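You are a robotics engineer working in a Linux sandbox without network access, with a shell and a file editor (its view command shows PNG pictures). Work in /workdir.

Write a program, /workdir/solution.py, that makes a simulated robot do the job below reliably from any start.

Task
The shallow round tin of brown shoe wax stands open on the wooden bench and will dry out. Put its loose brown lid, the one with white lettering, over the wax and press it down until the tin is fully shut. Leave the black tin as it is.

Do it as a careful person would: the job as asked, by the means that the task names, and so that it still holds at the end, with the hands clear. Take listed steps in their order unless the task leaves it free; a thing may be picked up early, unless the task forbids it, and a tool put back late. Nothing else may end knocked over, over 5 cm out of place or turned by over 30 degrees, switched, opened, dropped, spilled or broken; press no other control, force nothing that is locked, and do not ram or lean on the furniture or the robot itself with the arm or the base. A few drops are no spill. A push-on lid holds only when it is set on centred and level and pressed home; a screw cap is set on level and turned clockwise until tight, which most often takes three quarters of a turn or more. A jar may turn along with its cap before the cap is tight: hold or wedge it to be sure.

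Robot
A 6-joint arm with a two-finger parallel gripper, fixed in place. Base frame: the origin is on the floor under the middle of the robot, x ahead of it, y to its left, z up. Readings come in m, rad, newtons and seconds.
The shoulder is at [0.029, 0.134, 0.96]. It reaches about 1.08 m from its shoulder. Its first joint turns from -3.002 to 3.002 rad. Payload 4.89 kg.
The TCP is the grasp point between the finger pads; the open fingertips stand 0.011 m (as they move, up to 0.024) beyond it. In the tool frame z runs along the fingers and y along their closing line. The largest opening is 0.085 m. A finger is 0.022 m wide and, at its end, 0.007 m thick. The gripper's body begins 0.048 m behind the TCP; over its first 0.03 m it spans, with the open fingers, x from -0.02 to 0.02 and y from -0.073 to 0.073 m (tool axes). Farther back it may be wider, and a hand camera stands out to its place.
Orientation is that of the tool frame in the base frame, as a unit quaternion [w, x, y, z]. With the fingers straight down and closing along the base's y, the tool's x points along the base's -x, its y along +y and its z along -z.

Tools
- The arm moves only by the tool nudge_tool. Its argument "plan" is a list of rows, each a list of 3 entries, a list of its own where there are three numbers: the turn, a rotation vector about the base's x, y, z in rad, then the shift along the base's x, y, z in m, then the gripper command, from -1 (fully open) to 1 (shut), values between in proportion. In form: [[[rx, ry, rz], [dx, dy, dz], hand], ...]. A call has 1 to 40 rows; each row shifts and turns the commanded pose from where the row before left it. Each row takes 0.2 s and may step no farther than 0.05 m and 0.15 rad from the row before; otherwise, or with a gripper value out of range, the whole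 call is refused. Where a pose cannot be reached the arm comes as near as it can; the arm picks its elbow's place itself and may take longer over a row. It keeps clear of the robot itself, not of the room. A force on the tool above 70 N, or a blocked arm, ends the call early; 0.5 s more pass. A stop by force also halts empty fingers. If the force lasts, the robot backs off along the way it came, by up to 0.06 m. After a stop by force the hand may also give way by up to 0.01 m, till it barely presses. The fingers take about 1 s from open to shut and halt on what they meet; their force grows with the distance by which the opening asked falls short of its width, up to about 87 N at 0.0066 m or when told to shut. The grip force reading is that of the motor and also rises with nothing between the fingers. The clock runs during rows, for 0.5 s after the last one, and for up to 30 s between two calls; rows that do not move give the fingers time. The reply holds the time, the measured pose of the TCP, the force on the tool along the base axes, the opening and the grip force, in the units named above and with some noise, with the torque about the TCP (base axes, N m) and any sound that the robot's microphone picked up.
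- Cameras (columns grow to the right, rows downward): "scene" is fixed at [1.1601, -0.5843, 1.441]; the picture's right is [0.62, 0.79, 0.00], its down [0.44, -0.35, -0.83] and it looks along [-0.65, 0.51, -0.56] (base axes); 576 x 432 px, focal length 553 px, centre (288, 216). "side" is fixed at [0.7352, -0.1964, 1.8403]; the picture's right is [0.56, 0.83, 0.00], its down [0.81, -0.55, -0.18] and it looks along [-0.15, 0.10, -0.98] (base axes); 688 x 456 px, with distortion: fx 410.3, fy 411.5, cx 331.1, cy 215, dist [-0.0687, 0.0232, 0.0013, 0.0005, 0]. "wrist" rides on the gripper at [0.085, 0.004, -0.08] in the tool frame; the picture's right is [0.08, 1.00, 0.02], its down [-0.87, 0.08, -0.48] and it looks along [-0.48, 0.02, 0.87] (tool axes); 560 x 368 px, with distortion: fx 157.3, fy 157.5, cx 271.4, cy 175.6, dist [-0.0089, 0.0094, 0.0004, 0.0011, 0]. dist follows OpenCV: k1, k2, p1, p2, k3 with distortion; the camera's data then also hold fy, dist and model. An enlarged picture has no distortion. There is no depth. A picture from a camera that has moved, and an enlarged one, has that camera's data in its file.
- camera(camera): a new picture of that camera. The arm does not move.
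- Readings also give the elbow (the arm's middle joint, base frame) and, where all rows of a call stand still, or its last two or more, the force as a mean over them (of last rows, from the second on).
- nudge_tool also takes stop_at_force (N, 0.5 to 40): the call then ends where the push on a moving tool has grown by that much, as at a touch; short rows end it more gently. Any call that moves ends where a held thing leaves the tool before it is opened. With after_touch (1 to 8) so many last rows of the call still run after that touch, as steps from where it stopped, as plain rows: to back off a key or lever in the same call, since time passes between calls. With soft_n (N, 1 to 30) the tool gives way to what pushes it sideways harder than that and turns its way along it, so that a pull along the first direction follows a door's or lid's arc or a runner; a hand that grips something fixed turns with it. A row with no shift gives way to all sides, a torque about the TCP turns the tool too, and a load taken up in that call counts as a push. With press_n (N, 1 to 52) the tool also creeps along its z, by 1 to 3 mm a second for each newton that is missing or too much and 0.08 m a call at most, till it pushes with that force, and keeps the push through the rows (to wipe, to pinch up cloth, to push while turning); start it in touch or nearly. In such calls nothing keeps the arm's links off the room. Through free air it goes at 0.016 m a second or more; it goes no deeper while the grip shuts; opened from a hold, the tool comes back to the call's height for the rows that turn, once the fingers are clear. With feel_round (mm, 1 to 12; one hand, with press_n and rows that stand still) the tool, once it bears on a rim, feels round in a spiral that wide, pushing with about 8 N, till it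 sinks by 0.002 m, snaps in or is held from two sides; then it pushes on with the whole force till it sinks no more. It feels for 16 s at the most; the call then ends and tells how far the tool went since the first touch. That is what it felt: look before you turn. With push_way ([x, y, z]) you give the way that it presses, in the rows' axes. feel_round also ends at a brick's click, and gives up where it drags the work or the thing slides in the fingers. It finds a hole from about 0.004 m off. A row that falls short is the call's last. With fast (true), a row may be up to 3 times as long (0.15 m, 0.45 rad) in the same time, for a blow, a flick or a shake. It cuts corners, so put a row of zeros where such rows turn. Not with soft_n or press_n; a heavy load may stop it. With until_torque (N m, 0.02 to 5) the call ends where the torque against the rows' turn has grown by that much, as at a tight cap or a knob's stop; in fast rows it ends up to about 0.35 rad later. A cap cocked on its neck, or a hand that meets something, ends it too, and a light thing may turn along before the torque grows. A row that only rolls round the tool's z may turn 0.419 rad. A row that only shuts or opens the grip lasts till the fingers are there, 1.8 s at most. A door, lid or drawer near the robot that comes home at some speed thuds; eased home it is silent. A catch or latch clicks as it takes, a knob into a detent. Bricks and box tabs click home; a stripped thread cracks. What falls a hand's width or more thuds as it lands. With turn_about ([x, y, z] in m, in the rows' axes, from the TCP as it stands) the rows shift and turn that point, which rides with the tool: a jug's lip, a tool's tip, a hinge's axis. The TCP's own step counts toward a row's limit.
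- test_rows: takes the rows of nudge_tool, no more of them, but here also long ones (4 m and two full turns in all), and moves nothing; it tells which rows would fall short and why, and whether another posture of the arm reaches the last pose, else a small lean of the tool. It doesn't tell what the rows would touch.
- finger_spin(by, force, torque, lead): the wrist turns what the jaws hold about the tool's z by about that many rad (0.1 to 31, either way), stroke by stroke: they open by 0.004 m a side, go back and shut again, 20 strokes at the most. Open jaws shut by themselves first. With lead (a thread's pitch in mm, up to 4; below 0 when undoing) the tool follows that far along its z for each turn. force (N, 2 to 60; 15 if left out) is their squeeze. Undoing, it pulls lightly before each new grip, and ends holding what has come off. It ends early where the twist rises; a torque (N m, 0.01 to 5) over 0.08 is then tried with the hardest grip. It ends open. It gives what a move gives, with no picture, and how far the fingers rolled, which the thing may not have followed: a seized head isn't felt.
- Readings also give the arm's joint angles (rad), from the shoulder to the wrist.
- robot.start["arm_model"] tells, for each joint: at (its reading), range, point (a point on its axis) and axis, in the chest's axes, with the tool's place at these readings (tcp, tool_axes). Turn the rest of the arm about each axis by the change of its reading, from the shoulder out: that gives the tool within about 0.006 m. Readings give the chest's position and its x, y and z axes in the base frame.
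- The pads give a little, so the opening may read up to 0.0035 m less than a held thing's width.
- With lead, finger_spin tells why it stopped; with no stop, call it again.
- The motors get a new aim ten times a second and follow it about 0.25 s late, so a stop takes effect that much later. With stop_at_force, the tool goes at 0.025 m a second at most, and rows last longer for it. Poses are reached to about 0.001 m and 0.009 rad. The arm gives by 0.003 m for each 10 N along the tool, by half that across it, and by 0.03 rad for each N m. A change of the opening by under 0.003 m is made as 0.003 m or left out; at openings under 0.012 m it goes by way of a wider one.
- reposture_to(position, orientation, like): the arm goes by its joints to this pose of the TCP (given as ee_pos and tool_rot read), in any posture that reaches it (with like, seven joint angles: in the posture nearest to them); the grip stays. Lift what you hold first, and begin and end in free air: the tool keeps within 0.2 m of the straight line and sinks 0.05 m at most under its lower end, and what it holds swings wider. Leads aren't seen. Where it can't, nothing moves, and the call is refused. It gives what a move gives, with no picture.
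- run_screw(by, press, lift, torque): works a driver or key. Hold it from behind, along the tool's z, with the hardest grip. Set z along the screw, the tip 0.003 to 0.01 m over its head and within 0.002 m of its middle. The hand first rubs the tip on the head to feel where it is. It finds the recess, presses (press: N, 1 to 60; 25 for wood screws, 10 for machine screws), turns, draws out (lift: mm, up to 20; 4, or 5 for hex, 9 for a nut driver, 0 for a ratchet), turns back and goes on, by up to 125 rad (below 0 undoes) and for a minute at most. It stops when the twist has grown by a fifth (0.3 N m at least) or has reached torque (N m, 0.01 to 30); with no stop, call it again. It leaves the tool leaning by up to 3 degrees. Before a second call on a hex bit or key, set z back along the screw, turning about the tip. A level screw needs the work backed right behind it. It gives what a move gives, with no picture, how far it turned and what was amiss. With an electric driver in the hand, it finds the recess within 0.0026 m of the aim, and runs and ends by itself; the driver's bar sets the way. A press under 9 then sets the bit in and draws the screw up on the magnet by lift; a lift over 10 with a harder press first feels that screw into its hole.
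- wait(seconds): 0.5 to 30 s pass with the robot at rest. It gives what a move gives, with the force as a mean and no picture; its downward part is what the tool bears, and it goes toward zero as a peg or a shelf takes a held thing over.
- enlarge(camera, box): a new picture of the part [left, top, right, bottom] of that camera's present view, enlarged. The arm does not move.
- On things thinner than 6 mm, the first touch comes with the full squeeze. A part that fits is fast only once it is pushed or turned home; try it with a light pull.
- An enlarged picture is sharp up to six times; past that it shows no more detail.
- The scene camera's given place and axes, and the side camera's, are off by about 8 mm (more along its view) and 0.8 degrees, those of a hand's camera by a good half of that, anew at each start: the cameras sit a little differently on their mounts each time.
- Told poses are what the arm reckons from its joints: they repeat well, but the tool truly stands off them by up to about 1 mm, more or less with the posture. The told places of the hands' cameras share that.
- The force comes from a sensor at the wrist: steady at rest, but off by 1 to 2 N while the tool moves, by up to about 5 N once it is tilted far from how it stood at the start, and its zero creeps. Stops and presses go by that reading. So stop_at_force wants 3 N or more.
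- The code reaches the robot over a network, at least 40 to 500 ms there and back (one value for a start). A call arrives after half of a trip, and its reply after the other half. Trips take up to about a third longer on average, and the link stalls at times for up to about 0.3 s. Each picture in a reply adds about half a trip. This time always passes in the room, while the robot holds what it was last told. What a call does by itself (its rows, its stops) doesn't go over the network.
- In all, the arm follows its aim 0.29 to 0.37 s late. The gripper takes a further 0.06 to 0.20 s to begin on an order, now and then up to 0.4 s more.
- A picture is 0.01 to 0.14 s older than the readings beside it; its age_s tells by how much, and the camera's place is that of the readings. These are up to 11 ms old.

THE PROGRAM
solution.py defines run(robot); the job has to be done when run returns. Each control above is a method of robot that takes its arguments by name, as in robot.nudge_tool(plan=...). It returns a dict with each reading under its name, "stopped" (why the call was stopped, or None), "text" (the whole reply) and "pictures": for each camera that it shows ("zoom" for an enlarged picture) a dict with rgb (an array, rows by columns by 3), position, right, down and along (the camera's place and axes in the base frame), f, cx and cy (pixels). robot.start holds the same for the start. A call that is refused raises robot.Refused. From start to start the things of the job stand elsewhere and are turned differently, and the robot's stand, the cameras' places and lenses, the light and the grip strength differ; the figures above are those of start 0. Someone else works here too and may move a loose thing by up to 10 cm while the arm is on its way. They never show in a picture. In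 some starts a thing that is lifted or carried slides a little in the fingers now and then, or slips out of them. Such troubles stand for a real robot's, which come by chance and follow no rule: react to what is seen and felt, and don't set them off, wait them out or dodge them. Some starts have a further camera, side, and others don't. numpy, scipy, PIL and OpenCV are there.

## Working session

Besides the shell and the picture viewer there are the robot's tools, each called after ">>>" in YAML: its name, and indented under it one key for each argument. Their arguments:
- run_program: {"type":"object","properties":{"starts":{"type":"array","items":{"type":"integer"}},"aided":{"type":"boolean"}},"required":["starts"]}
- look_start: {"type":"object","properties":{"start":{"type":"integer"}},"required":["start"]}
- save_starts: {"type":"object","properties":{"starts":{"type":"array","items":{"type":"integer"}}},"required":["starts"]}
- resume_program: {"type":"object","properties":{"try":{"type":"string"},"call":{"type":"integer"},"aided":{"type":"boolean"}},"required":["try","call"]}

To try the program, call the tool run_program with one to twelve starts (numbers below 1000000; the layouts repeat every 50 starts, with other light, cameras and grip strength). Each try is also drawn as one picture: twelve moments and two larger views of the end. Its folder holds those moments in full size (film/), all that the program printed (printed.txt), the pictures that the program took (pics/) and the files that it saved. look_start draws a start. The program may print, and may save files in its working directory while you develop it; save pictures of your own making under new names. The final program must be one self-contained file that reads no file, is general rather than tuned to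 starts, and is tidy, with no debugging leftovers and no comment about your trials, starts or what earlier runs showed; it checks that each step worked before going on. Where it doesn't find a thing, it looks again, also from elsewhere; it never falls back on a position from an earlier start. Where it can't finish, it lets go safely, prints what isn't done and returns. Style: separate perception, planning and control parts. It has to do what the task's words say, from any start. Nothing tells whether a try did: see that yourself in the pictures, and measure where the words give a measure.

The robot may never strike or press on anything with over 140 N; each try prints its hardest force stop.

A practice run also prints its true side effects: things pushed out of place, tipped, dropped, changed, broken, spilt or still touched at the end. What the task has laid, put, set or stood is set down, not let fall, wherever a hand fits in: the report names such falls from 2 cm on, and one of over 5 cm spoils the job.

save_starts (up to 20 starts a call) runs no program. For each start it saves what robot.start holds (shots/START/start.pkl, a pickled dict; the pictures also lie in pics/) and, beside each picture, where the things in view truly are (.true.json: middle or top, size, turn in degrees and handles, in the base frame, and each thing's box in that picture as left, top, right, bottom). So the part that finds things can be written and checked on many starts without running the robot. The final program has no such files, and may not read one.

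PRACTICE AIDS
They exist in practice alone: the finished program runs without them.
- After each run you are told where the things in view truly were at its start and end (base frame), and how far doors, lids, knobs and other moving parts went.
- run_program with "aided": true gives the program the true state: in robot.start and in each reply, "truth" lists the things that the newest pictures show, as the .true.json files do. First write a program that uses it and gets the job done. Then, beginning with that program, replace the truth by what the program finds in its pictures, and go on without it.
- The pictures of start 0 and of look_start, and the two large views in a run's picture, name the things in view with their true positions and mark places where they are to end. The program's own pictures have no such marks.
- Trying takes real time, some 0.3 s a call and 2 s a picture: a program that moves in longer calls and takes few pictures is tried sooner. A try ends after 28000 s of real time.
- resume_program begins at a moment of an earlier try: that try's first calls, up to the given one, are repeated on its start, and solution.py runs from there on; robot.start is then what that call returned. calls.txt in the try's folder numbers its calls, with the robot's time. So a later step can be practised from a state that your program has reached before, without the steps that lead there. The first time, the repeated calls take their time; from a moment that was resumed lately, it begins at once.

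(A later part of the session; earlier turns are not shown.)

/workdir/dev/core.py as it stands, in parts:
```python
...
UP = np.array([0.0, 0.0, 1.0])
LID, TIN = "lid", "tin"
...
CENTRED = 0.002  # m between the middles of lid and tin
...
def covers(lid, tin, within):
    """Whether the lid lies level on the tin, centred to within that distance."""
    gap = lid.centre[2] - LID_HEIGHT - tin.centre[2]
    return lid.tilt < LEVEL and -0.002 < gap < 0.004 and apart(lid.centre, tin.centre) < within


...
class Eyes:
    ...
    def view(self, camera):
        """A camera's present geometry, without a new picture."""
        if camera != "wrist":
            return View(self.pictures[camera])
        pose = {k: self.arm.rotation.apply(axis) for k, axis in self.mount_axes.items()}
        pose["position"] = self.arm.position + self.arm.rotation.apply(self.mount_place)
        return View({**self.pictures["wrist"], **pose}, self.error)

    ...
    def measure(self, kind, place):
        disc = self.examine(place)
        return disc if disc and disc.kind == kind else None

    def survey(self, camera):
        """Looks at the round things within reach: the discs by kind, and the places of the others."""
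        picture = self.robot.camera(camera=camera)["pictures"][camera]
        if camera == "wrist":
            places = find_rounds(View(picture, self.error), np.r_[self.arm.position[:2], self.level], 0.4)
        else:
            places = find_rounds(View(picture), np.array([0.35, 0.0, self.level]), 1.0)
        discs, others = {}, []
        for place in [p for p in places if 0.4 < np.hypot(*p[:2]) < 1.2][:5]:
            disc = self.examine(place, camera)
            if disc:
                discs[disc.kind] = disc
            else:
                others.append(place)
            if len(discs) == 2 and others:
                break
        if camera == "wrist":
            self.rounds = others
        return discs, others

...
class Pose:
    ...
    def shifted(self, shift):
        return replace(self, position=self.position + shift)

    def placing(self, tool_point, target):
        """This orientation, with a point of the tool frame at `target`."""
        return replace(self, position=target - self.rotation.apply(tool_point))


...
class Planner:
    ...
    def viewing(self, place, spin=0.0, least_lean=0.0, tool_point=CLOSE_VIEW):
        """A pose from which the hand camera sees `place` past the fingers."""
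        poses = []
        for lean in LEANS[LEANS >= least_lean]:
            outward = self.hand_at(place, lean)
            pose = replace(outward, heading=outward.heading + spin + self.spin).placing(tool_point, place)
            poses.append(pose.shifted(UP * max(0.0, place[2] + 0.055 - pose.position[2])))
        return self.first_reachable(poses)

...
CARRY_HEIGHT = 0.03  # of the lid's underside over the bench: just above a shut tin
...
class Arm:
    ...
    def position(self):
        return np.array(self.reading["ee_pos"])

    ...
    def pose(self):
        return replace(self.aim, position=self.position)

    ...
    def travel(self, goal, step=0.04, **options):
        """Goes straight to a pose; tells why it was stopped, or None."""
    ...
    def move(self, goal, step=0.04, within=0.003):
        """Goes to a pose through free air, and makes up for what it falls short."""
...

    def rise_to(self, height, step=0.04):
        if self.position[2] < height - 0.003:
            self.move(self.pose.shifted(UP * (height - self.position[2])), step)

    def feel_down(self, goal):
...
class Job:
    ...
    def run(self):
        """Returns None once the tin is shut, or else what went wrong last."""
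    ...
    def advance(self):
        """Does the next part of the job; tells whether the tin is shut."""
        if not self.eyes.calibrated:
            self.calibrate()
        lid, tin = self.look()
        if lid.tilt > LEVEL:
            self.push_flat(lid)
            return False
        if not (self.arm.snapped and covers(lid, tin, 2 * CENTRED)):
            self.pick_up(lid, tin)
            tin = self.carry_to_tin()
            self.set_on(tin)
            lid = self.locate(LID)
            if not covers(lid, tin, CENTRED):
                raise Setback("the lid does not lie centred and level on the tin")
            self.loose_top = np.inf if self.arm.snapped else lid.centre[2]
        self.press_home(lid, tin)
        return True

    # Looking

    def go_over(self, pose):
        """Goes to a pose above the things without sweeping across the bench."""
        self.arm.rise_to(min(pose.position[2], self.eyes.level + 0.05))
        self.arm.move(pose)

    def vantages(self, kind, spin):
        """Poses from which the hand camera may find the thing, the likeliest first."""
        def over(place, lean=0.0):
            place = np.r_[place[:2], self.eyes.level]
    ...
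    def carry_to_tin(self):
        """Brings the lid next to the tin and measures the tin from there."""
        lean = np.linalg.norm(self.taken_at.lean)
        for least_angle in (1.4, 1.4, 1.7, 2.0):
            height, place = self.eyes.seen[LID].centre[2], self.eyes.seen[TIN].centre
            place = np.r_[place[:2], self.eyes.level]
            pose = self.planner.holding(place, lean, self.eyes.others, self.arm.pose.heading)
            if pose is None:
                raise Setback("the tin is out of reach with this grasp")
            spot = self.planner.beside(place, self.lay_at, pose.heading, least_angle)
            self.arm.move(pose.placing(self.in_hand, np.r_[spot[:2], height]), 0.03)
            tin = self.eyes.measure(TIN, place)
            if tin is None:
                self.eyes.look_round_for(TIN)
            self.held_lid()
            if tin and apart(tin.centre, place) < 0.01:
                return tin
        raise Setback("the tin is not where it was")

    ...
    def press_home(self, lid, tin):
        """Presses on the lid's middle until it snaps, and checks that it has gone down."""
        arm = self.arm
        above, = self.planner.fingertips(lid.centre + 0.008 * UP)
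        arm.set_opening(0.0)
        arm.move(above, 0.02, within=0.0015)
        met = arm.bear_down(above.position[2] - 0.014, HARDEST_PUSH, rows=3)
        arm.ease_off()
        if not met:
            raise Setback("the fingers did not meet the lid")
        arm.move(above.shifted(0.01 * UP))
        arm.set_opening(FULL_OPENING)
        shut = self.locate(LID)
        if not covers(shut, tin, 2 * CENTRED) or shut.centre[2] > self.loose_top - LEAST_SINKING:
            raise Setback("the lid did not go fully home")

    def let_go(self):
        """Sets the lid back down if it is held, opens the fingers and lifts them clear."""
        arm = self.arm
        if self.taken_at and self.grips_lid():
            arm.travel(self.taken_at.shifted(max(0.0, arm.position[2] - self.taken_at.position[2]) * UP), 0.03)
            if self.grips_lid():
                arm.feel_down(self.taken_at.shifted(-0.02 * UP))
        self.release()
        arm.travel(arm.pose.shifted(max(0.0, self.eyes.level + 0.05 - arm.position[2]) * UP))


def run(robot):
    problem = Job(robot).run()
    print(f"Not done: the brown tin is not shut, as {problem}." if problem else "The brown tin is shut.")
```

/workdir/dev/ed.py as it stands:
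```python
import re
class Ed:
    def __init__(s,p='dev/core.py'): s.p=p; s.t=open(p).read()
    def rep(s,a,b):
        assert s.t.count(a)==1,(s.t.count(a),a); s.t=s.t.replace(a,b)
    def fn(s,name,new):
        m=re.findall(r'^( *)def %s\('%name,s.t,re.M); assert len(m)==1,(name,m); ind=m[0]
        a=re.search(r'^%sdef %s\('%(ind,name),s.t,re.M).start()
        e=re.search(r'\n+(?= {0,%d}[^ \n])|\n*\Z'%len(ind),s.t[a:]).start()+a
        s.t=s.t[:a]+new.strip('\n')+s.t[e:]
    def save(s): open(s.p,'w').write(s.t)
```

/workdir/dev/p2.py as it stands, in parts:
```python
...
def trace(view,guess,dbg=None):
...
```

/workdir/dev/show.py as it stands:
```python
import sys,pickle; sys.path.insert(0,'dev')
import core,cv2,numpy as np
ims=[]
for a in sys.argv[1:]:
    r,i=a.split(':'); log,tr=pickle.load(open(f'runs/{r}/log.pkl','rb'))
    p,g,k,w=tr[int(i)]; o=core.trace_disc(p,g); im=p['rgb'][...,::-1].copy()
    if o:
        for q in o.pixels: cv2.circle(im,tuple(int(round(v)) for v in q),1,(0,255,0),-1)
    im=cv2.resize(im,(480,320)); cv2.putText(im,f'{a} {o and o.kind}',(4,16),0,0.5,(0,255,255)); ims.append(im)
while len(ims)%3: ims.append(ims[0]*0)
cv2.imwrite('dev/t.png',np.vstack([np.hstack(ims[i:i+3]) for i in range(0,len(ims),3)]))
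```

```bash
cd /workdir && sed -n '66,76p;372,412p' runs/031_start44/trace.txt | cut -c1-165; echo; sed -n '419,492p' runs/031_start49/trace.txt | grep -v '^  m' | cut -c1-165
```

```text
  m 105.4  (985.2 -304.3 930.0) F [0.4, -0.5, 0.5] o 0.0 20.3 el 0.469   
  m 106.8  (985.1 -304.3 930.0) F [0.3, -0.4, 3.3] o 0.0 18.2 el 0.473   
  m 108.2  (985.1 -304.3 930.0) F [0.2, -0.1, 6.2] o 0.0 18.3 el 0.476   
  m 109.7  (984.7 -304.1 941.5) F [0.2, -0.4, -0.5] o 0.0 19.8 el 0.447   
  m 111.1  (984.3 -304.1 965.8) F [-0.1, -0.6, -0.7] o 0.0 20.4 el 0.379   
  m 113.7  (922.8 -22.7 965.9) F [0.4, -0.8, -0.5] o 0.0 20.0 el 1.11   
  m 114.9  (921.1 -14.7 965.6) F [0.2, -1.1, -0.3] o 0.0 20.4 el 1.119   
  m 116.1  (918.5 -5.4 966.2) F [0.2, -1.1, -0.5] o 0.0 20.1 el 1.131   
!! SETBACK  the arm does not get to its aim
  m 118.8 let_go/release (918.6 -5.3 966.1) F [0.2, -0.7, -0.6] o 0.0853 0.2 el 1.136   
  m 120.2 let_go (918.7 -6.3 966.1) F [0.3, -0.7, -0.6] o 0.0853 0.1 el 1.136   
!! SETBACK  the arm does not get to its aim
  m 633.7 let_go/release (917.9 -1.1 965.8) F [-0.1, -1.6, -0.4] o 0.0853 0.0 el 1.134   
  m 635.1 let_go (917.6 -2.1 966.0) F [-0.1, -1.4, -0.2] o 0.0853 0.0 el 1.136   
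  m 637.9 look/locate (945.3 -306.1 976.7) F [-0.5, -0.5, 0.2] o 0.0853 0.0 el 0.382   
 see 408 look/locate wrist (981.3 -304.2 903.9) -> ('lid', '(980.8 -303.8 904.0)', 0.0, 'tool', '(16.5 0.2 79.2)')
  m 640.5 look/locate (930.7 -215.4 976.9) F [-0.4, -1.2, 0.1] o 0.0853 0.1 el 0.489   
 see 410 look/locate wrist (980.8 -303.8 904.0) -> ('lid', '(981.1 -304.0 903.7)', 0.0, 'tool', '(13.9 94.7 81.1)')
 see 412 look wrist (980.7 -309.4 896.0) -> ('lid', '(981.1 -304.0 903.8)', 0.0, 'tool', '(13.9 94.8 81.1)')
 see 413 look wrist (912.7 12.6 896.0) -> None
  m 645.8 press_home (930.7 -215.6 977.1) F [-0.3, -1.3, -0.3] o 0.0 21.8 el 0.487   
  m 648.5 press_home (981.2 -303.3 937.6) F [-0.8, -0.6, 0.2] o 0.0 22.1 el 0.483   
  m 650.1 press_home (981.3 -303.3 934.5) F [-0.3, -1.0, 0.0] o 0.0 22.1 el 0.49   
  m 651.7 press_home (981.4 -303.2 932.1) F [-0.6, -1.1, 0.0] o 0.0 22.5 el 0.496   
  m 653.3 press_home (981.2 -303.2 929.9) F [-0.1, -1.0, 2.1] o 0.0 17.8 el 0.501   
  m 654.9 press_home (981.1 -303.1 929.9) F [0.1, -0.8, 7.2] o 0.0 18.3 el 0.506   
  m 656.5 press_home (981.0 -303.1 929.8) F [0.3, -0.6, 11.4] o 0.0 18.8 el 0.513   
  m 658.2 press_home (980.9 -303.1 929.8) F [-0.1, -0.5, 15.7] o 0.0 18.0 el 0.518   
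  m 659.8 press_home (980.9 -303.1 929.7) F [-0.3, -0.2, 19.9] o 0.0 18.2 el 0.524   
  m 661.4 press_home (980.8 -303.1 929.7) F [-0.6, -0.2, 24.0] o 0.0 18.0 el 0.529   
  m 662.8 press_home (980.9 -303.2 929.9) F [-0.4, -0.9, 1.6] o 0.0 18.0 el 0.503   
  m 664.2 press_home (980.9 -303.4 945.4) F [-0.6, -1.0, -0.6] o 0.0 21.6 el 0.471   
  m 665.6 press_home (982.0 -303.9 947.7) F [-0.2, -1.3, -0.4] o 0.0 22.5 el 0.452   
  m 668.3 press_home (982.0 -303.9 947.7) F [-0.5, -1.1, -0.1] o 0.0847 0.1 el 0.454   
  m 670.5 press_home/locate (946.3 -305.9 977.9) F [-0.1, -1.1, 0.0] o 0.0847 0.1 el 0.365   
 see 429 press_home/locate wrist (981.1 -304.0 903.8) -> ('lid', '(980.6 -303.9 903.9)', 0.0, 'tool', '(15.1 -0.0 80.2)')
!! SETBACK press_home the lid did not go fully home
  m 672.6 let_go/release (946.4 -305.8 977.8) F [0.2, -1.1, 0.1] o 0.0847 0.1 el 0.365   
  m 674.0 let_go (946.3 -305.7 977.9) F [-0.5, -1.0, -0.2] o 0.0847 0.0 el 0.401   
  m 675.4 look/locate (946.4 -305.8 978.0) F [-0.5, -0.8, -0.3] o 0.0847 0.1 el 0.365   
 see 433 look/locate wrist (980.6 -303.9 903.9) -> ('lid', '(980.7 -303.9 903.9)', 0.0, 'tool', '(15.0 0.0 80.3)')
  m 678.9 look/locate (929.3 -216.9 975.8) F [-0.3, -0.8, -0.2] o 0.0847 0.1 el 0.494   
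 see 435 look/locate wrist (980.7 -303.9 903.9) -> ('lid', '(980.7 -304.0 904.0)', 0.0, 'tool', '(15.4 94.1 79.3)')
 see 437 look wrist (979.3 -308.9 896.0) -> ('lid', '(980.7 -304.0 903.9)', 0.0, 'tool', '(15.4 94.1 79.4)')
 see 438 look wrist (913.3 13.1 896.0) -> None
* GRASP lean 22.5 spin 0.14
  m 684.7 pick_up (982.0 -302.9 945.3) F [-0.9, -0.9, 0.1] o 0.0847 0.0 el 0.424   
 see 440 pick_up wrist (980.7 -304.0 904.0) -> ('lid', '(980.5 -303.9 903.8)', 0.0, 'tool', '(-17.3 1.0 37.7)')
  m 687.0 pick_up (981.1 -304.2 923.9) F [-0.4, -1.2, 0.4] o 0.0847 0.1 el 0.478   
  m 689.1 pick_up (981.9 -303.4 914.1) F [-0.6, -1.4, 0.3] o 0.0847 0.0 el 0.49   
  m 690.9 pick_up (981.9 -303.4 914.3) F [-0.5, -1.4, 1.3] o 0.0763 23.1 el 0.49   
  m 692.5 pick_up (981.7 -304.4 927.2) F [-0.7, -1.1, -1.3] o 0.0763 23.3 el 0.464   

!! SETBACK  the arm does not get to its aim
 see 458 look/locate wrist (906.2 -493.0 896.0) -> ('lid', '(906.4 -493.4 896.0)', 0.0, 'tool', '(15.0 1.4 79.8)')
 see 460 look/locate wrist (906.4 -493.4 896.0) -> ('lid', '(906.5 -493.4 895.9)', 0.0, 'tool', '(14.6 95.0 80.7)')
 see 462 look wrist (909.1 -500.0 887.7) -> ('lid', '(906.5 -493.4 895.8)', 0.0, 'tool', '(14.6 95.0 80.8)')
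 see 478 press_home/locate wrist (906.5 -493.4 895.8) -> ('lid', '(905.7 -493.4 896.2)', 0.0, 'tool', '(14.4 0.1 79.7)')
!! SETBACK press_home the lid did not go fully home
 see 482 look/locate wrist (905.7 -493.4 896.2) -> ('lid', '(906.0 -493.5 896.0)', 0.0, 'tool', '(15.0 -0.7 79.9)')
 see 484 look/locate wrist (906.0 -493.5 896.0) -> ('lid', '(906.3 -493.4 895.6)', 0.0, 'tool', '(14.9 95.2 81.0)')
 see 486 look wrist (908.4 -498.6 887.7) -> ('lid', '(906.3 -493.4 895.7)', 0.0, 'tool', '(14.9 95.3 80.9)')
 see 503 press_home/locate wrist (906.3 -493.4 895.7) -> ('lid', '(905.9 -493.5 896.1)', 0.0, 'tool', '(15.2 -0.2 79.5)')
!! SETBACK  the arm does not get to its aim
 see 524 look/locate wrist (905.9 -493.5 896.1) -> ('lid', '(905.6 -493.4 895.9)', 0.0, 'tool', '(15.5 0.3 79.4)')
 see 526 look/locate wrist (905.6 -493.4 895.9) -> ('lid', '(905.8 -493.5 895.9)', 0.0, 'tool', '(14.5 95.0 80.9)')
 see 528 look wrist (908.3 -500.4 887.7) -> ('lid', '(905.8 -493.4 896.0)', 0.0, 'tool', '(14.6 95.0 80.9)')
* GRASP lean 25.0 spin 0.28
 see 530 pick_up wrist (905.8 -493.5 895.9) -> ('lid', '(905.3 -493.3 896.0)', 0.0, 'tool', '(-18.1 -0.9 35.8)')
```

```bash
cd /workdir && grep -B16 -A22 'SETBACK set_on' runs/031_start36/trace.txt | cut -c1-175; echo ======; grep -B6 -A26 'SETBACK set_on' runs/031_start43/trace.txt | cut -c1-175
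```

```text
  m 31.8 pick_up (798.3 -630.9 912.4) F [-0.9, -0.4, -1.2] o 0.0852 0.1 el 0.422   
  m 33.9 pick_up/grasp_by_touch (798.2 -632.0 898.1) F [-0.8, 0.2, -0.4] o 0.0852 0.1 el 0.421  stopped in row 7: the force on the tool changed by as much a 
  m 35.1 pick_up/grasp_by_touch (797.9 -630.9 902.2) F [-1.0, -0.4, -2.1] o 0.0852 0.0 el 0.457   
  m 37.5 pick_up (797.7 -630.8 902.7) F [-0.3, -0.9, 1.4] o 0.0768 73.6 el 0.459   
  m 39.0 pick_up (798.6 -631.3 930.5) F [-0.4, -0.1, -1.9] o 0.0768 73.8 el 0.37   
 see 35 pick_up/held_lid wrist (797.8 -630.9 920.2) -> ('lid', '(797.8 -631.2 920.6)', 0.0, 'tool', '(-4.1 0.2 9.1)')
  m 41.4 carry_to_tin (757.2 -597.3 930.3) F [-0.5, 0.2, -1.4] o 0.0768 70.3 el 0.798   
 see 37 carry_to_tin wrist (780.6 -495.0 900.9) -> ('tin', '(781.5 -492.6 897.5)', 0.0, 'tool', '(-28.8 -105.8 24.6)')
 see 38 carry_to_tin/held_lid wrist (756.4 -597.2 920.4) -> ('lid', '(756.6 -596.8 920.3)', 0.0, 'tool', '(-4.1 -0.2 9.2)')
  m 43.9 set_on (782.0 -492.1 929.8) F [-0.9, -0.1, -0.7] o 0.0768 69.9 el 1.056   
 see 40 set_on/held_lid wrist (781.4 -491.7 919.8) -> ('lid', '(781.6 -492.5 920.2)', 0.0, 'tool', '(-3.4 0.5 8.9)')
  m 45.6 set_on (782.2 -492.7 920.1) F [-1.1, 0.4, 1.9] o 0.0768 70.3 el 1.065   
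  m 46.6 set_on (782.1 -492.6 920.0) F [-0.8, 0.2, 3.4] o 0.0768 70.0 el 1.066   
  m 47.6 set_on (782.1 -492.7 919.9) F [-1.0, 0.5, 5.0] o 0.0768 70.2 el 1.066   
  m 48.7 set_on (782.0 -492.7 920.0) F [-0.6, 0.0, 2.3] o 0.0768 70.2 el 1.065   
 see 45 set_on/held_lid wrist (781.6 -493.1 910.4) -> ('lid', '(781.3 -492.3 910.0)', 0.0, 'tool', '(-4.1 -0.1 9.1)')
!! SETBACK set_on the lid did not come to rest on the tin
  m 51.3 let_go (798.4 -631.3 919.0) F [-0.6, -0.1, -1.2] o 0.0768 70.0 el 0.389   
  m 53.7 let_go (798.5 -631.3 902.7) F [-1.2, 0.0, -0.8] o 0.0768 70.3 el 0.433  stopped in row 9: the force on the tool changed by as much a 
  m 55.0 let_go/release (798.5 -631.3 902.7) F [-0.8, -0.2, -1.7] o 0.0852 0.0 el 0.433   
  m 56.4 let_go (797.7 -631.5 950.6) F [-0.9, 0.3, -1.3] o 0.0852 0.0 el 0.307   
  m 58.3 look/locate (768.1 -486.6 990.2) F [-0.2, -0.2, -0.4] o 0.0852 0.2 el 0.463   
 see 51 look/locate wrist (781.3 -492.3 910.0) -> ('tin', '(781.5 -501.4 899.5)', 0.0, 'tool', '(17.6 8.2 90.8)')
  m 60.1 look/locate/search (766.9 -485.7 1031.0) F [-0.6, 0.1, -0.6] o 0.0852 0.1 el 0.415   
 see 54 look/locate/search wrist (870.9 -297.7 900.9) -> None
 see 55 look/locate/search wrist (798.9 -625.7 900.9) -> ('lid', '(798.1 -630.9 892.3)', 0.0, 'tool', '(79.6 122.4 141.3)')
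 see 56 look/locate/search wrist (786.9 -501.7 900.9) -> ('tin', '(781.6 -501.3 899.0)', 0.0, 'tool', '(14.1 9.5 132.6)')
  m 63.3 look/locate (767.3 -614.0 964.9) F [-0.9, 0.1, -0.9] o 0.0852 0.0 el 0.45   
 see 58 look/locate wrist (798.1 -630.9 892.3) -> ('lid', '(797.9 -630.8 892.4)', 0.0, 'tool', '(14.9 -0.7 79.1)')
 see 60 look wrist (803.3 -630.0 900.9) -> ('lid', '(798.1 -630.6 892.5)', 0.0, 'tool', '(15.0 -0.9 79.0)')
 see 61 look wrist (689.3 -540.0 900.9) -> None
  m 66.7 look/locate (767.4 -494.5 979.5) F [-0.8, 0.3, -0.3] o 0.0852 0.0 el 0.461   
 see 63 look/locate wrist (781.6 -501.3 899.0) -> ('tin', '(781.6 -501.4 899.8)', 0.0, 'tool', '(15.3 0.7 79.8)')
  m 69.8 look/locate (768.4 -613.7 965.6) F [-0.5, 0.6, -1.4] o 0.0852 0.0 el 0.401   
 see 65 look/locate wrist (798.1 -630.6 892.5) -> ('lid', '(797.8 -630.7 892.8)', 0.0, 'tool', '(14.6 1.0 79.0)')
* GRASP lean 20.0 spin -0.00
  m 72.4 pick_up (798.0 -632.4 932.1) F [-1.3, -0.5, -0.7] o 0.0852 0.1 el 0.372   
 see 67 pick_up wrist (797.8 -630.7 892.8) -> ('lid', '(797.8 -630.7 892.3)', 0.0, 'tool', '(-14.8 -1.5 37.0)')
  m 74.0 pick_up (799.2 -631.0 913.4) F [-1.0, 0.1, -0.9] o 0.0852 0.0 el 0.412   
======
  m 36.2 carry_to_tin (869.7 -271.2 916.3) F [-0.1, 0.1, -0.7] o 0.0764 46.8 el 0.771   
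 see 35 carry_to_tin wrist (852.9 -167.7 888.3) -> ('tin', '(852.7 -168.1 886.9)', 0.0, 'tool', '(-19.4 -103.1 27.7)')
 see 36 carry_to_tin/held_lid wrist (870.0 -271.1 908.2) -> ('lid', '(870.1 -271.5 907.3)', 0.0, 'tool', '(-0.0 0.2 9.0)')
  m 38.4 set_on (852.8 -167.7 917.9) F [-0.5, 0.1, -0.3] o 0.076 63.0 el 1.002   
 see 38 set_on/held_lid wrist (853.1 -167.9 908.9) -> ('lid', '(853.6 -167.4 905.3)', 0.0, 'tool', '(0.2 -0.2 12.6)')
  m 39.9 set_on (851.3 -168.9 913.4) F [-0.5, 0.0, 1.5] o 0.0676 0.2 el 1.026  stopped in row 2: the held thing left the tool; the commande 
!! SETBACK set_on a move was cut short (stopped in row 2: the held thing left the tool; the commanded pose i
  m 41.4 let_go/release (851.3 -168.9 913.4) F [-0.6, 0.1, 0.5] o 0.0852 0.1 el 1.026   
  m 42.5 let_go (851.7 -168.8 937.9) F [-0.5, 0.1, -0.1] o 0.0852 0.0 el 0.981   
  m 43.7 look/locate (838.1 -166.8 985.1) F [0.0, -0.3, -0.7] o 0.0852 0.1 el 0.904   
 see 43 look/locate wrist (853.6 -167.4 905.3) -> ('tin', '(853.0 -169.0 886.5)', 0.0, 'tool', '(15.1 1.5 98.6)')
  m 45.1 look/locate/search (843.8 -168.1 1018.3) F [0.4, 0.3, -0.4] o 0.0852 0.1 el 0.798   
 see 46 look/locate/search wrist (921.8 5.9 888.3) -> None
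 see 47 look/locate/search wrist (855.8 -240.1 888.3) -> ('lid', '(853.8 -242.4 887.1)', 0.218, 'tool', '(10.7 74.7 130.9)')
 see 48 look/locate/search wrist (855.8 -166.1 888.3) -> ('tin', '(852.9 -168.7 886.1)', 0.0, 'tool', '(9.1 1.1 132.1)')
  m 47.6 look/locate (838.7 -240.9 967.1) F [0.3, 0.1, 0.1] o 0.0852 0.1 el 0.84   
 see 50 look/locate wrist (853.8 -242.4 887.1) -> ('lid', '(853.6 -242.3 887.2)', 0.217, 'tool', '(14.8 0.3 79.9)')
  m 49.4 look/locate (847.4 -146.2 967.2) F [0.2, -0.4, -0.7] o 0.0852 0.0 el 0.916   
 see 52 look/locate wrist (853.6 -242.3 887.2) -> ('lid', '(853.5 -242.3 887.5)', 0.217, 'tool', '(14.7 94.7 80.3)')
 see 54 look wrist (921.4 7.8 888.3) -> None
 see 55 look wrist (855.4 -240.2 888.3) -> ('lid', '(853.6 -242.4 887.5)', 0.217, 'tool', '(14.8 94.8 80.3)')
 see 56 look wrist (855.4 -168.2 888.3) -> ('tin', '(852.8 -168.8 886.8)', 0.0, 'tool', '(7.2 21.5 80.6)')
  m 53.0 push_flat (847.4 -146.3 967.4) F [0.1, -0.4, -0.7] o 0.0 47.6 el 0.915   
  m 54.1 push_flat (855.8 -178.7 955.3) F [0.0, 0.8, 0.3] o 0.0 47.6 el 0.857   
  m 57.8 push_flat (856.1 -179.2 914.5) F [-0.3, 0.3, -0.2] o 0.0 47.4 el 0.923   
  m 61.9 push_flat (852.7 -241.1 914.9) F [0.1, 0.4, -0.3] o 0.0 48.1 el 0.853   
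  m 62.9 push_flat (853.4 -242.3 939.8) F [0.2, -0.6, -0.6] o 0.0 48.4 el 0.805   
  m 65.2 push_flat (853.4 -242.3 939.8) F [0.0, -0.6, -0.6] o 0.0852 0.0 el 0.805   
  m 66.2 look/locate (838.4 -241.2 968.0) F [0.0, -0.4, -0.5] o 0.0852 0.1 el 0.831   
 see 64 look/locate wrist (853.6 -242.4 887.5) -> ('lid', '(853.1 -246.9 879.2)', 0.0, 'tool', '(15.6 4.0 88.8)')
 see 66 look wrist (854.4 -169.2 888.3) -> ('tin', '(852.9 -168.2 886.6)', 0.0, 'tool', '(7.5 -74.3 81.2)')
 see 67 look wrist (858.4 -245.2 888.3) -> ('lid', '(853.2 -246.9 879.2)', 0.0, 'tool', '(15.6 4.0 88.7)')
* GRASP lean 0.0 spin 1.12
```

```bash
cd /workdir && cat > dev/side.py <<'EOF'
import re,glob,pickle,numpy as np
R=[]
for f in sorted(glob.glob('runs/0*/trace.txt')):
    if int(f[5:8])<7: continue
    txt=open(f).read()
    ms=re.findall(r" see (\d+) (carry_to_tin) wrist \((\S+) (\S+) (\S+)\) -> \('tin', '\((\S+) (\S+) (\S+)\)', \S+ 'tool', '(\(.*?\))'",txt)
    if not ms: continue
    log,_=pickle.load(open(f.replace('trace.txt','log.pkl'),'rb'))
    for m in ms:
        r=log[int(m[0])][2]
        if 'truth' not in r: continue
        p=np.array(m[5:8],float); level=float(m[4]); cam=np.array(r['pictures']['zoom']['position'])*1000
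        T=[np.array(t['centre'])*1000 for rr in (r,log[int(m[0])-1][2]) for t in rr.get('truth',[]) if t['name']=='shoe wax tin']
        if not T: continue
        t=min(T,key=lambda t:np.linalg.norm(t[:2]-p[:2]))
        if np.linalg.norm(t[:2]-p[:2])>20: continue
        R.append((f.split('/')[1],int(m[0]),p,level,cam,t,m[8]))
pickle.dump(R,open('dev/side.pkl','wb'))
print(len(R))
for name,off in (('free',None),('level',0),('level-0.5',.5),('level-0.8',.8),('level-1.2',1.2),('level-1.6',1.6)):
    e=[]
    for n,i,p,level,cam,t,tool in R:
        q=p if off is None else cam+(p-cam)*(level-off-cam[2])/(p[2]-cam[2])
        e.append(np.linalg.norm(q[:2]-t[:2]))
    print(name,'rms %.2f p90 %.2f max %.2f'%(np.sqrt(np.mean(np.square(e))),np.percentile(e,90),max(e)),np.round(sorted(e)[-6:],1))
print(np.round(np.percentile([p[2]-l for n,i,p,l,*_ in R],[0,5,25,50,75,95,100]),1))
for n,i,p,level,cam,t,tool in sorted(R,key=lambda r:-np.linalg.norm(r[2][:2]-r[5][:2]))[:8]: print(n,i,np.round(p[:2]-t[:2],1),round(p[2]-level,1),tool)
EOF
python3 dev/side.py
```

```text
144
free rms 0.96 p90 1.28 max 2.45 [2.  2.1 2.1 2.1 2.1 2.5]
level rms 0.85 p90 1.29 max 1.63 [1.4 1.4 1.5 1.6 1.6 1.6]
level-0.5 rms 0.84 p90 1.17 max 1.88 [1.6 1.6 1.7 1.8 1.9 1.9]
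level-0.8 rms 0.90 p90 1.31 max 2.08 [1.8 1.8 1.9 2.  2.1 2.1]
level-1.2 rms 1.06 p90 1.59 max 2.35 [2.2 2.2 2.2 2.3 2.3 2.3]
level-1.6 rms 1.25 p90 1.92 max 2.62 [2.5 2.5 2.6 2.6 2.6 2.6]
[-3.4 -1.4 -0.9 -0.7 -0.5 -0.2  0.4]
031_start36 37 [0.5 2.4] -3.4 (-28.8 -105.8 24.6)
028_start33 37 [1.  1.9] -0.9 (38.6 -78.5 70.2)
017_start33 278 [1.6 1.4] -0.9 (40.2 -79.1 68.8)
017_start33 122 [0.6 2. ] -0.9 (35.3 -72.4 80.1)
017_start33 275 [1.7 1.2] -1.1 (51.1 -90.2 76.3)
017_start33 166 [1.5 1.3] -1.1 (53.6 -56.3 81.6)
017_start33 207 [0.8 1.7] -1.2 (71.5 -91.1 84.9)
017_start33 37 [1.1 1.5] -0.7 (38.9 -77.9 70.0)
```

```bash
cd /workdir && python3 - <<'EOF'
import pickle,numpy as np
R=pickle.load(open('dev/side.pkl','rb'))
sel=sorted(R,key=lambda r:-abs(r[2][2]-r[3]+0.7))[:9]
args=[]
for n,i,p,level,cam,t,tool in sel:
    log,tr=pickle.load(open(f'runs/{n}/log.pkl','rb'))
    k=[j for j,x in enumerate(tr) if x[0] is log[i][2]['pictures']['zoom']][0]
    print(n,i,k,np.round(p[:2]-t[:2],1),round(p[2]-level,1),tool); args.append(f'{n}:{k}')
import subprocess; subprocess.run(['python3','dev/show.py']+args[:6])
EOF
```

```text
031_start36 37 17 [0.5 2.4] -3.4 (-28.8 -105.8 24.6)
011_start27 33 15 [0.4 0.2] 0.4 (-13.5 -104.1 28.2)
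018_start3 252 91 [0.1 1.1] -1.6 (36.6 -119.6 29.2)
010_start14 34 16 [0.7 1.1] -1.5 (86.9 -10.0 65.8)
018_start3 118 47 [-0.2  0.6] -1.5 (90.1 -54.7 27.2)
031_start43 77 33 [ 0.7 -0.3] -1.5 (85.5 -59.8 29.8)
012_start28 34 15 [-0.6 -1.1] 0.1 (80.9 -35.5 63.3)
018_start3 77 32 [0.3 0.6] -1.4 (83.8 -62.9 28.8)
018_start3 255 93 [0.  0.8] -1.4 (28.9 -101.2 28.5)
```

View /workdir/dev/t.png

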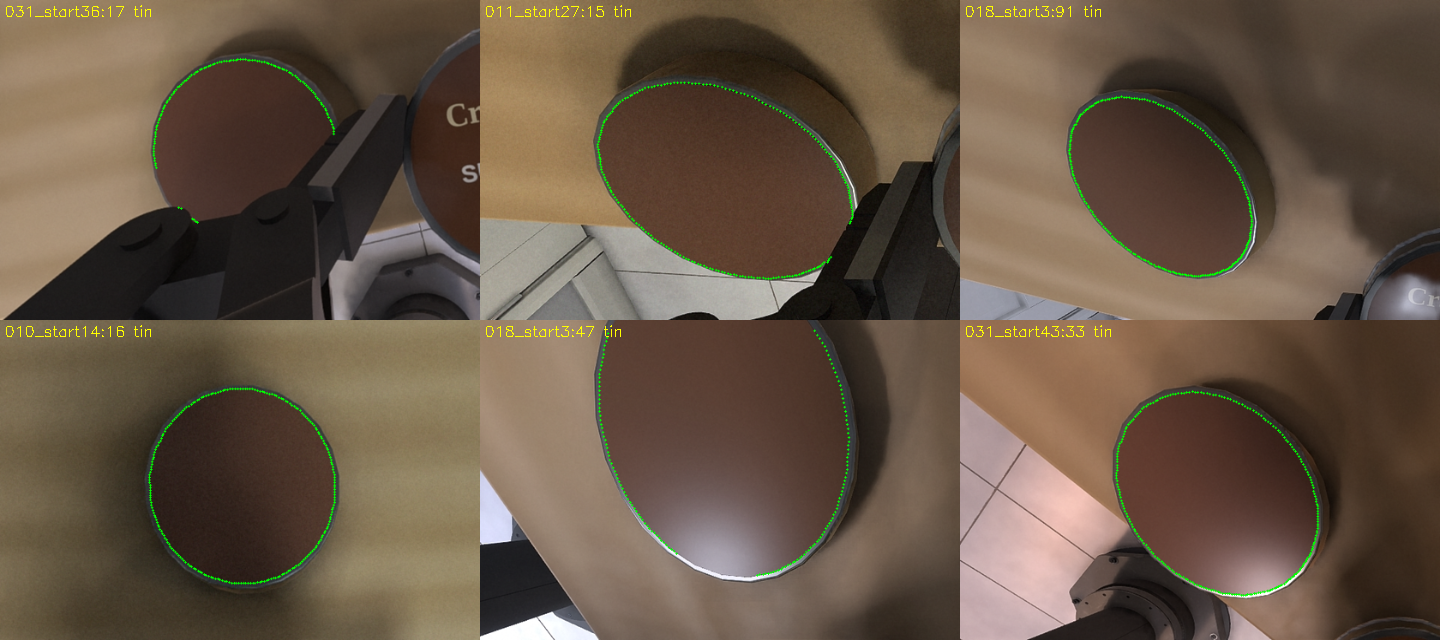

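```bash
cd /workdir && python3 - <<'EOF'
import sys; sys.path.insert(0,'dev')
from ed import Ed
e=Ed()
e.rep('''    def survey(self, camera):
''','''    def measure_tin(self, place):
        """The wax from aside. A finger may hide part of it, so its distance is taken from its known height."""
        tin = self.measure(TIN, place)
        if tin and abs(tin.centre[2] - self.level) < 0.005:
            ray = tin.centre - self.view("wrist").origin
            tin.centre = tin.centre + ray * (self.level - tin.centre[2]) / ray[2]
        return tin

    def survey(self, camera):
''')
e.rep('''            tin = self.eyes.measure(TIN, place)
            if tin is None:''','''            tin = self.eyes.measure_tin(place)
            if tin is None:''')
e.rep('''    def placing(self, tool_point, target):
''','''    def raised_to(self, height):
        """This pose, lifted if it is lower than `height`."""
        return self.shifted(max(0.0, height - self.position[2]) * UP)

    def placing(self, tool_point, target):
''')
e.rep('''poses.append(pose.shifted(UP * max(0.0, place[2] + 0.055 - pose.position[2])))''','''poses.append(pose.raised_to(place[2] + 0.055))''')
e.rep('''    def rise_to(self, height, step=0.04):
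        if self.position[2] < height - 0.003:
            self.move(self.pose.shifted(UP * (height - self.position[2])), step)
''','''    def rise_to(self, height):
        if self.position[2] < height - 0.003:
            self.move(self.pose.raised_to(height))
''')
e.rep('''            arm.travel(self.taken_at.shifted(max(0.0, arm.position[2] - self.taken_at.position[2]) * UP), 0.03)
''','''            arm.travel(arm.pose.raised_to(self.eyes.level + CARRY_HEIGHT), 0.012)
            arm.travel(self.taken_at.raised_to(arm.position[2]), 0.03)
''')
e.rep('''        arm.travel(arm.pose.shifted(max(0.0, self.eyes.level + 0.05 - arm.position[2]) * UP))
''','''        arm.travel(arm.pose.raised_to(self.eyes.level + 0.05))
''')
e.rep('''        if not (self.arm.snapped and covers(lid, tin, 2 * CENTRED)):''','''        if not (self.arm.snapped and self.in_place(lid, tin)):''')
e.rep('''            if not covers(lid, tin, CENTRED):''','''            if not self.in_place(lid, tin):''')
e.rep('''        if not covers(shut, tin, 2 * CENTRED) or''','''        if not self.in_place(shut, tin) or''')
e.rep('''    # Looking

''','''    def in_place(self, lid, tin):
        """Whether the lid lies level and centred on the tin. After the snap, the tin goes where the lid goes."""
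        return covers(lid, tin, np.inf if self.arm.snapped else CENTRED)

    # Looking

''')
e.save()
EOF
grep -n 'rise_to\|covers(' dev/core.py; awk 'length>118' dev/core.py; cat dev/core.py dev/wrap.py > solution.py
```

```text
138:def covers(lid, tin, within):
606:    def rise_to(self, height):
688:        return covers(lid, tin, np.inf if self.arm.snapped else CENTRED)
694:        self.arm.rise_to(min(pose.position[2], self.eyes.level + 0.05))
```

>>> run_program:
  starts: [17,205,33,44,43,36,49,86,93,99,27,14]
  aided: true

```text
start 17: the program ran to its end; ended at 68 s after 62 calls; force stops 0; side effects: none; picture: runs/032_start17/film.png
truly, at the start (base frame, m): shoe wax tin middle [0.864, -0.281, 0.878], turned -97.0 degrees; wax tin lid middle [0.844, -0.1, 0.891], turned -95.0 degrees; shoe wax tin middle [0.844, -0.1, 0.878], turned -95.0 degrees
truly, at the end (base frame, m): shoe wax tin middle [0.864, -0.282, 0.878], turned -97.0 degrees; wax tin lid middle [0.864, -0.282, 0.891], turned -96.0 degrees; wax tin lid middle [0.844, -0.1, 0.891], turned -95.0 degrees; shoe wax tin middle [0.844, -0.1, 0.878], turned -95.0 degrees; checked napkin middle [1.101, -0.463, 0.871], its own corners [[0.977, -0.328, 0.871], [0.965, -0.588, 0.871], [1.225, -0.599, 0.871], [1.236, -0.339, 0.871]], 100% lying open; tea towel middle [1.106, -0.096, 0.871], its own corners [[0.999, 0.105, 0.876], [0.968, -0.247, 0.874], [1.195, -0.286, 0.874], [1.227, 0.067, 0.871]], 100% lying open
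The brown tin is shut.

start 205: the program ran to its end; ended at 82 s after 60 calls; force stops 0; side effects: none; picture: runs/032_start205/film.png
truly, at the start (base frame, m): shoe wax tin middle [0.839, -0.271, 0.886], turned 9.0 degrees; wax tin lid middle [0.8, -0.452, 0.882], turned -94.0 degrees; wax tin lid middle [0.839, -0.132, 0.898], turned -86.0 degrees; shoe wax tin middle [0.839, -0.132, 0.886], turned -86.0 degrees
truly, at the end (base frame, m): shoe wax tin middle [0.839, -0.272, 0.886], turned 9.0 degrees; wax tin lid middle [0.839, -0.272, 0.898], turned -82.0 degrees; wax tin lid middle [0.839, -0.132, 0.898], turned -86.0 degrees; shoe wax tin middle [0.839, -0.132, 0.886], turned -86.0 degrees; checked napkin middle [1.138, -0.259, 0.878], its own corners [[0.993, -0.145, 0.878], [1.024, -0.403, 0.878], [1.282, -0.373, 0.878], [1.252, -0.115, 0.878]], 100% lying open; flannel middle [1.117, -0.593, 0.881], its own corners [[1.018, -0.489, 0.881], [1.011, -0.686, 0.881], [1.209, -0.694, 0.882], [1.216, -0.497, 0.88]], 100% lying open
The brown tin is shut.

start 33: the program ran to its end; ended at 90 s after 68 calls; force stops 0; side effects: none; picture: runs/032_start33/film.png
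truly, at the start (base frame, m): shoe wax tin middle [1.037, -0.32, 0.885], turned 108.0 degrees
truly, at the end (base frame, m): shoe wax tin middle [1.037, -0.321, 0.885], turned 108.0 degrees; wax tin lid middle [1.037, -0.321, 0.897], turned -70.0 degrees; wax tin lid middle [0.92, -0.129, 0.897], turned -86.0 degrees; shoe wax tin middle [0.92, -0.129, 0.885], turned -86.0 degrees; checked napkin middle [1.221, -0.279, 0.877], its own corners [[1.076, -0.165, 0.877], [1.107, -0.423, 0.877], [1.365, -0.393, 0.877], [1.335, -0.135, 0.877]], 100% lying open; flannel middle [1.199, -0.614, 0.88], its own corners [[1.1, -0.509, 0.88], [1.094, -0.706, 0.88], [1.292, -0.714, 0.881], [1.299, -0.517, 0.88]], 100% lying open; dosing cup middle [1.353, -0.563, 0.908], turned -61.0 degrees; tea towel middle [1.167, 0.085, 0.878], its own corners [[1.03, 0.266, 0.883], [1.056, -0.087, 0.881], [1.285, -0.089, 0.881], [1.261, 0.265, 0.878]], 100% lying open
The brown tin is shut.

start 44: the program ran to its end; ended at 97 s after 67 calls; force stops 0; side effects: none; picture: runs/032_start44/film.png
truly, at the start (base frame, m): shoe wax tin middle [0.985, -0.304, 0.887], turned 143.0 degrees
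truly, at the end (base frame, m): shoe wax tin middle [0.985, -0.304, 0.887], turned 143.0 degrees; wax tin lid middle [0.985, -0.304, 0.899], turned -82.0 degrees; checked napkin middle [1.183, -0.426, 0.88], its own corners [[1.054, -0.296, 0.88], [1.053, -0.556, 0.88], [1.313, -0.557, 0.88], [1.314, -0.297, 0.88]], 100% lying open; wax tin lid middle [0.917, 0.008, 0.899], turned -93.0 degrees; shoe wax tin middle [0.917, 0.008, 0.887], turned -93.0 degrees; tea towel middle [1.174, -0.059, 0.88], its own corners [[1.06, 0.138, 0.885], [1.042, -0.216, 0.883], [1.27, -0.245, 0.883], [1.289, 0.109, 0.88]], 100% lying open; clothes peg middle [1.335, -0.163, 0.89], turned -92.0 degrees; clothes peg middle [1.35, -0.164, 0.89], turned 89.0 degrees
The brown tin is shut.

start 43: the program ran to its end; ended at 69 s after 65 calls; force stops 0; side effects: none; picture: runs/032_start43/film.png
truly, at the start (base frame, m): shoe wax tin middle [0.853, -0.168, 0.879], turned 68.0 degrees; wax tin lid middle [0.92, 0.0, 0.891], turned -87.0 degrees; shoe wax tin middle [0.92, 0.0, 0.879], turned -87.0 degrees
truly, at the end (base frame, m): shoe wax tin middle [0.854, -0.169, 0.879], turned 68.0 degrees; wax tin lid middle [0.854, -0.169, 0.891], turned -83.0 degrees; wax tin lid middle [0.92, 0.0, 0.891], turned -87.0 degrees; shoe wax tin middle [0.92, 0.0, 0.879], turned -87.0 degrees; tea towel middle [1.179, 0.039, 0.872], its own corners [[1.044, 0.223, 0.877], [1.065, -0.131, 0.875], [1.294, -0.136, 0.875], [1.275, 0.218, 0.872]], 100% lying open; checked napkin middle [1.227, -0.325, 0.871], its own corners [[1.084, -0.209, 0.871], [1.111, -0.468, 0.872], [1.37, -0.441, 0.871], [1.343, -0.183, 0.871]], 100% lying open
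The brown tin is shut.

start 36: the program ran to its end; ended at 86 s after 71 calls; force stops 0; side effects: none; picture: runs/032_start36/film.png
truly, at the start (base frame, m): shoe wax tin middle [0.781, -0.495, 0.891], turned 26.0 degrees
truly, at the end (base frame, m): shoe wax tin middle [0.781, -0.495, 0.891], turned 26.0 degrees; wax tin lid middle [0.781, -0.495, 0.903], turned -98.0 degrees; wax tin lid middle [0.869, -0.306, 0.903], turned -95.0 degrees; shoe wax tin middle [0.869, -0.306, 0.891], turned -95.0 degrees; checked napkin middle [1.146, -0.461, 0.883], its own corners [[1.021, -0.327, 0.883], [1.012, -0.586, 0.883], [1.272, -0.595, 0.883], [1.281, -0.335, 0.883]], 100% lying open; flannel middle [1.076, -0.788, 0.886], its own corners [[0.993, -0.67, 0.886], [0.957, -0.864, 0.886], [1.152, -0.901, 0.887], [1.188, -0.708, 0.886]], 100% lying open
The brown tin is shut.

start 49: the program ran to its end; ended at 82 s after 72 calls; force stops 0; side effects: none; picture: runs/032_start49/film.png
truly, at the start (base frame, m): shoe wax tin middle [0.91, -0.494, 0.879], turned 41.0 degrees
truly, at the end (base frame, m): shoe wax tin middle [0.91, -0.494, 0.879], turned 41.0 degrees; wax tin lid middle [0.91, -0.494, 0.891], turned -91.0 degrees; flannel middle [1.119, -0.638, 0.874], its own corners [[1.024, -0.53, 0.874], [1.011, -0.727, 0.874], [1.209, -0.741, 0.875], [1.222, -0.545, 0.874]], 100% lying open; checked napkin middle [1.151, -0.304, 0.871], its own corners [[1.011, -0.186, 0.871], [1.033, -0.445, 0.871], [1.292, -0.423, 0.871], [1.27, -0.164, 0.871]], 100% lying open; wax tin lid middle [0.854, -0.094, 0.891], turned -88.0 degrees; shoe wax tin middle [0.854, -0.094, 0.879], turned -88.0 degrees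; scrubbing brush middle [1.043, -0.868, 0.891], turned -109.0 degrees
The brown tin is shut.

start 86: the program ran to its end; ended at 77 s after 68 calls; force stops 0; side effects: none; picture: runs/032_start86/film.png
truly, at the start (base frame, m): shoe wax tin middle [0.781, -0.495, 0.891], turned 26.0 degrees
truly, at the end (base frame, m): shoe wax tin middle [0.782, -0.495, 0.891], turned 25.0 degrees; wax tin lid middle [0.782, -0.495, 0.903], turned -98.0 degrees; wax tin lid middle [0.869, -0.306, 0.903], turned -95.0 degrees; shoe wax tin middle [0.869, -0.306, 0.891], turned -95.0 degrees; checked napkin middle [1.146, -0.461, 0.883], its own corners [[1.021, -0.327, 0.883], [1.012, -0.586, 0.883], [1.272, -0.595, 0.883], [1.281, -0.335, 0.883]], 100% lying open; flannel middle [1.076, -0.788, 0.886], its own corners [[0.993, -0.67, 0.886], [0.957, -0.864, 0.886], [1.152, -0.901, 0.887], [1.188, -0.708, 0.886]], 100% lying open
The brown tin is shut.

start 93: the program ran to its end; ended at 96 s after 62 calls; force stops 0; side effects: none; picture: runs/032_start93/film.png
truly, at the start (base frame, m): shoe wax tin middle [0.853, -0.168, 0.879], turned 68.0 degrees
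truly, at the end (base frame, m): shoe wax tin middle [0.852, -0.168, 0.879], turned 68.0 degrees; wax tin lid middle [0.852, -0.168, 0.891], turned -84.0 degrees; wax tin lid middle [0.92, 0.0, 0.891], turned -87.0 degrees; shoe wax tin middle [0.92, 0.0, 0.879], turned -87.0 degrees; tea towel middle [1.179, 0.039, 0.872], its own corners [[1.044, 0.223, 0.877], [1.065, -0.131, 0.875], [1.294, -0.136, 0.875], [1.275, 0.218, 0.872]], 100% lying open; checked napkin middle [1.227, -0.325, 0.871], its own corners [[1.084, -0.209, 0.871], [1.111, -0.468, 0.872], [1.37, -0.441, 0.871], [1.343, -0.183, 0.871]], 100% lying open
The brown tin is shut.

start 99: the program ran to its end; ended at 84 s after 64 calls; force stops 0; side effects: none; picture: runs/032_start99/film.png
truly, at the start (base frame, m): shoe wax tin middle [0.91, -0.494, 0.879], turned 41.0 degrees
truly, at the end (base frame, m): shoe wax tin middle [0.91, -0.495, 0.879], turned 41.0 degrees; wax tin lid middle [0.91, -0.495, 0.891], turned -91.0 degrees; flannel middle [1.119, -0.638, 0.874], its own corners [[1.024, -0.53, 0.874], [1.011, -0.727, 0.874], [1.209, -0.741, 0.875], [1.222, -0.545, 0.874]], 100% lying open; checked napkin middle [1.151, -0.304, 0.871], its own corners [[1.011, -0.186, 0.871], [1.033, -0.445, 0.871], [1.292, -0.423, 0.871], [1.27, -0.164, 0.871]], 100% lying open; wax tin lid middle [0.854, -0.094, 0.891], turned -88.0 degrees; shoe wax tin middle [0.854, -0.094, 0.879], turned -88.0 degrees; dosing cup middle [1.292, -0.526, 0.902], turned -111.0 degrees; scrubbing brush middle [1.043, -0.868, 0.891], turned -109.0 degrees
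The brown tin is shut.

start 27: the program ran to its end; ended at 71 s after 61 calls; force stops 0; side effects: none; picture: runs/032_start27/film.png
truly, at the start (base frame, m): shoe wax tin middle [0.787, -0.041, 0.886], turned -108.0 degrees
truly, at the end (base frame, m): shoe wax tin middle [0.786, -0.041, 0.886], turned -108.0 degrees; wax tin lid middle [0.786, -0.041, 0.898], turned -66.0 degrees; wax tin lid middle [0.855, 0.128, 0.898], turned -84.0 degrees; shoe wax tin middle [0.855, 0.128, 0.886], turned -84.0 degrees; tea towel middle [1.113, 0.162, 0.879], its own corners [[0.969, 0.338, 0.884], [1.007, -0.013, 0.882], [1.237, -0.007, 0.882], [1.2, 0.346, 0.879]], 100% lying open; checked napkin middle [1.18, -0.199, 0.878], its own corners [[1.031, -0.091, 0.878], [1.071, -0.347, 0.879], [1.328, -0.308, 0.878], [1.288, -0.051, 0.878]], 100% lying open
The brown tin is shut.

start 14: the program ran to its end; ended at 105 s after 67 calls; force stops 0; side effects: none; picture: runs/032_start14/film.png
truly, at the start (base frame, m): shoe wax tin middle [0.95, -0.358, 0.892], turned -165.0 degrees
truly, at the end (base frame, m): shoe wax tin middle [0.95, -0.358, 0.892], turned -165.0 degrees; wax tin lid middle [0.95, -0.358, 0.904], turned -76.0 degrees; checked napkin middle [1.167, -0.384, 0.885], its own corners [[1.037, -0.254, 0.885], [1.038, -0.514, 0.885], [1.298, -0.514, 0.885], [1.297, -0.254, 0.885]], 100% lying open; wax tin lid middle [0.895, -0.03, 0.904], turned -93.0 degrees; shoe wax tin middle [0.895, -0.03, 0.892], turned -93.0 degrees; flannel middle [1.108, -0.714, 0.887], its own corners [[1.022, -0.599, 0.887], [0.993, -0.793, 0.887], [1.189, -0.824, 0.888], [1.218, -0.629, 0.887]], 100% lying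 open; tea towel middle [1.156, -0.016, 0.885], its own corners [[1.04, 0.179, 0.89], [1.025, -0.174, 0.888], [1.253, -0.202, 0.888], [1.27, 0.152, 0.885]], 100% lying open
The brown tin is shut.
```

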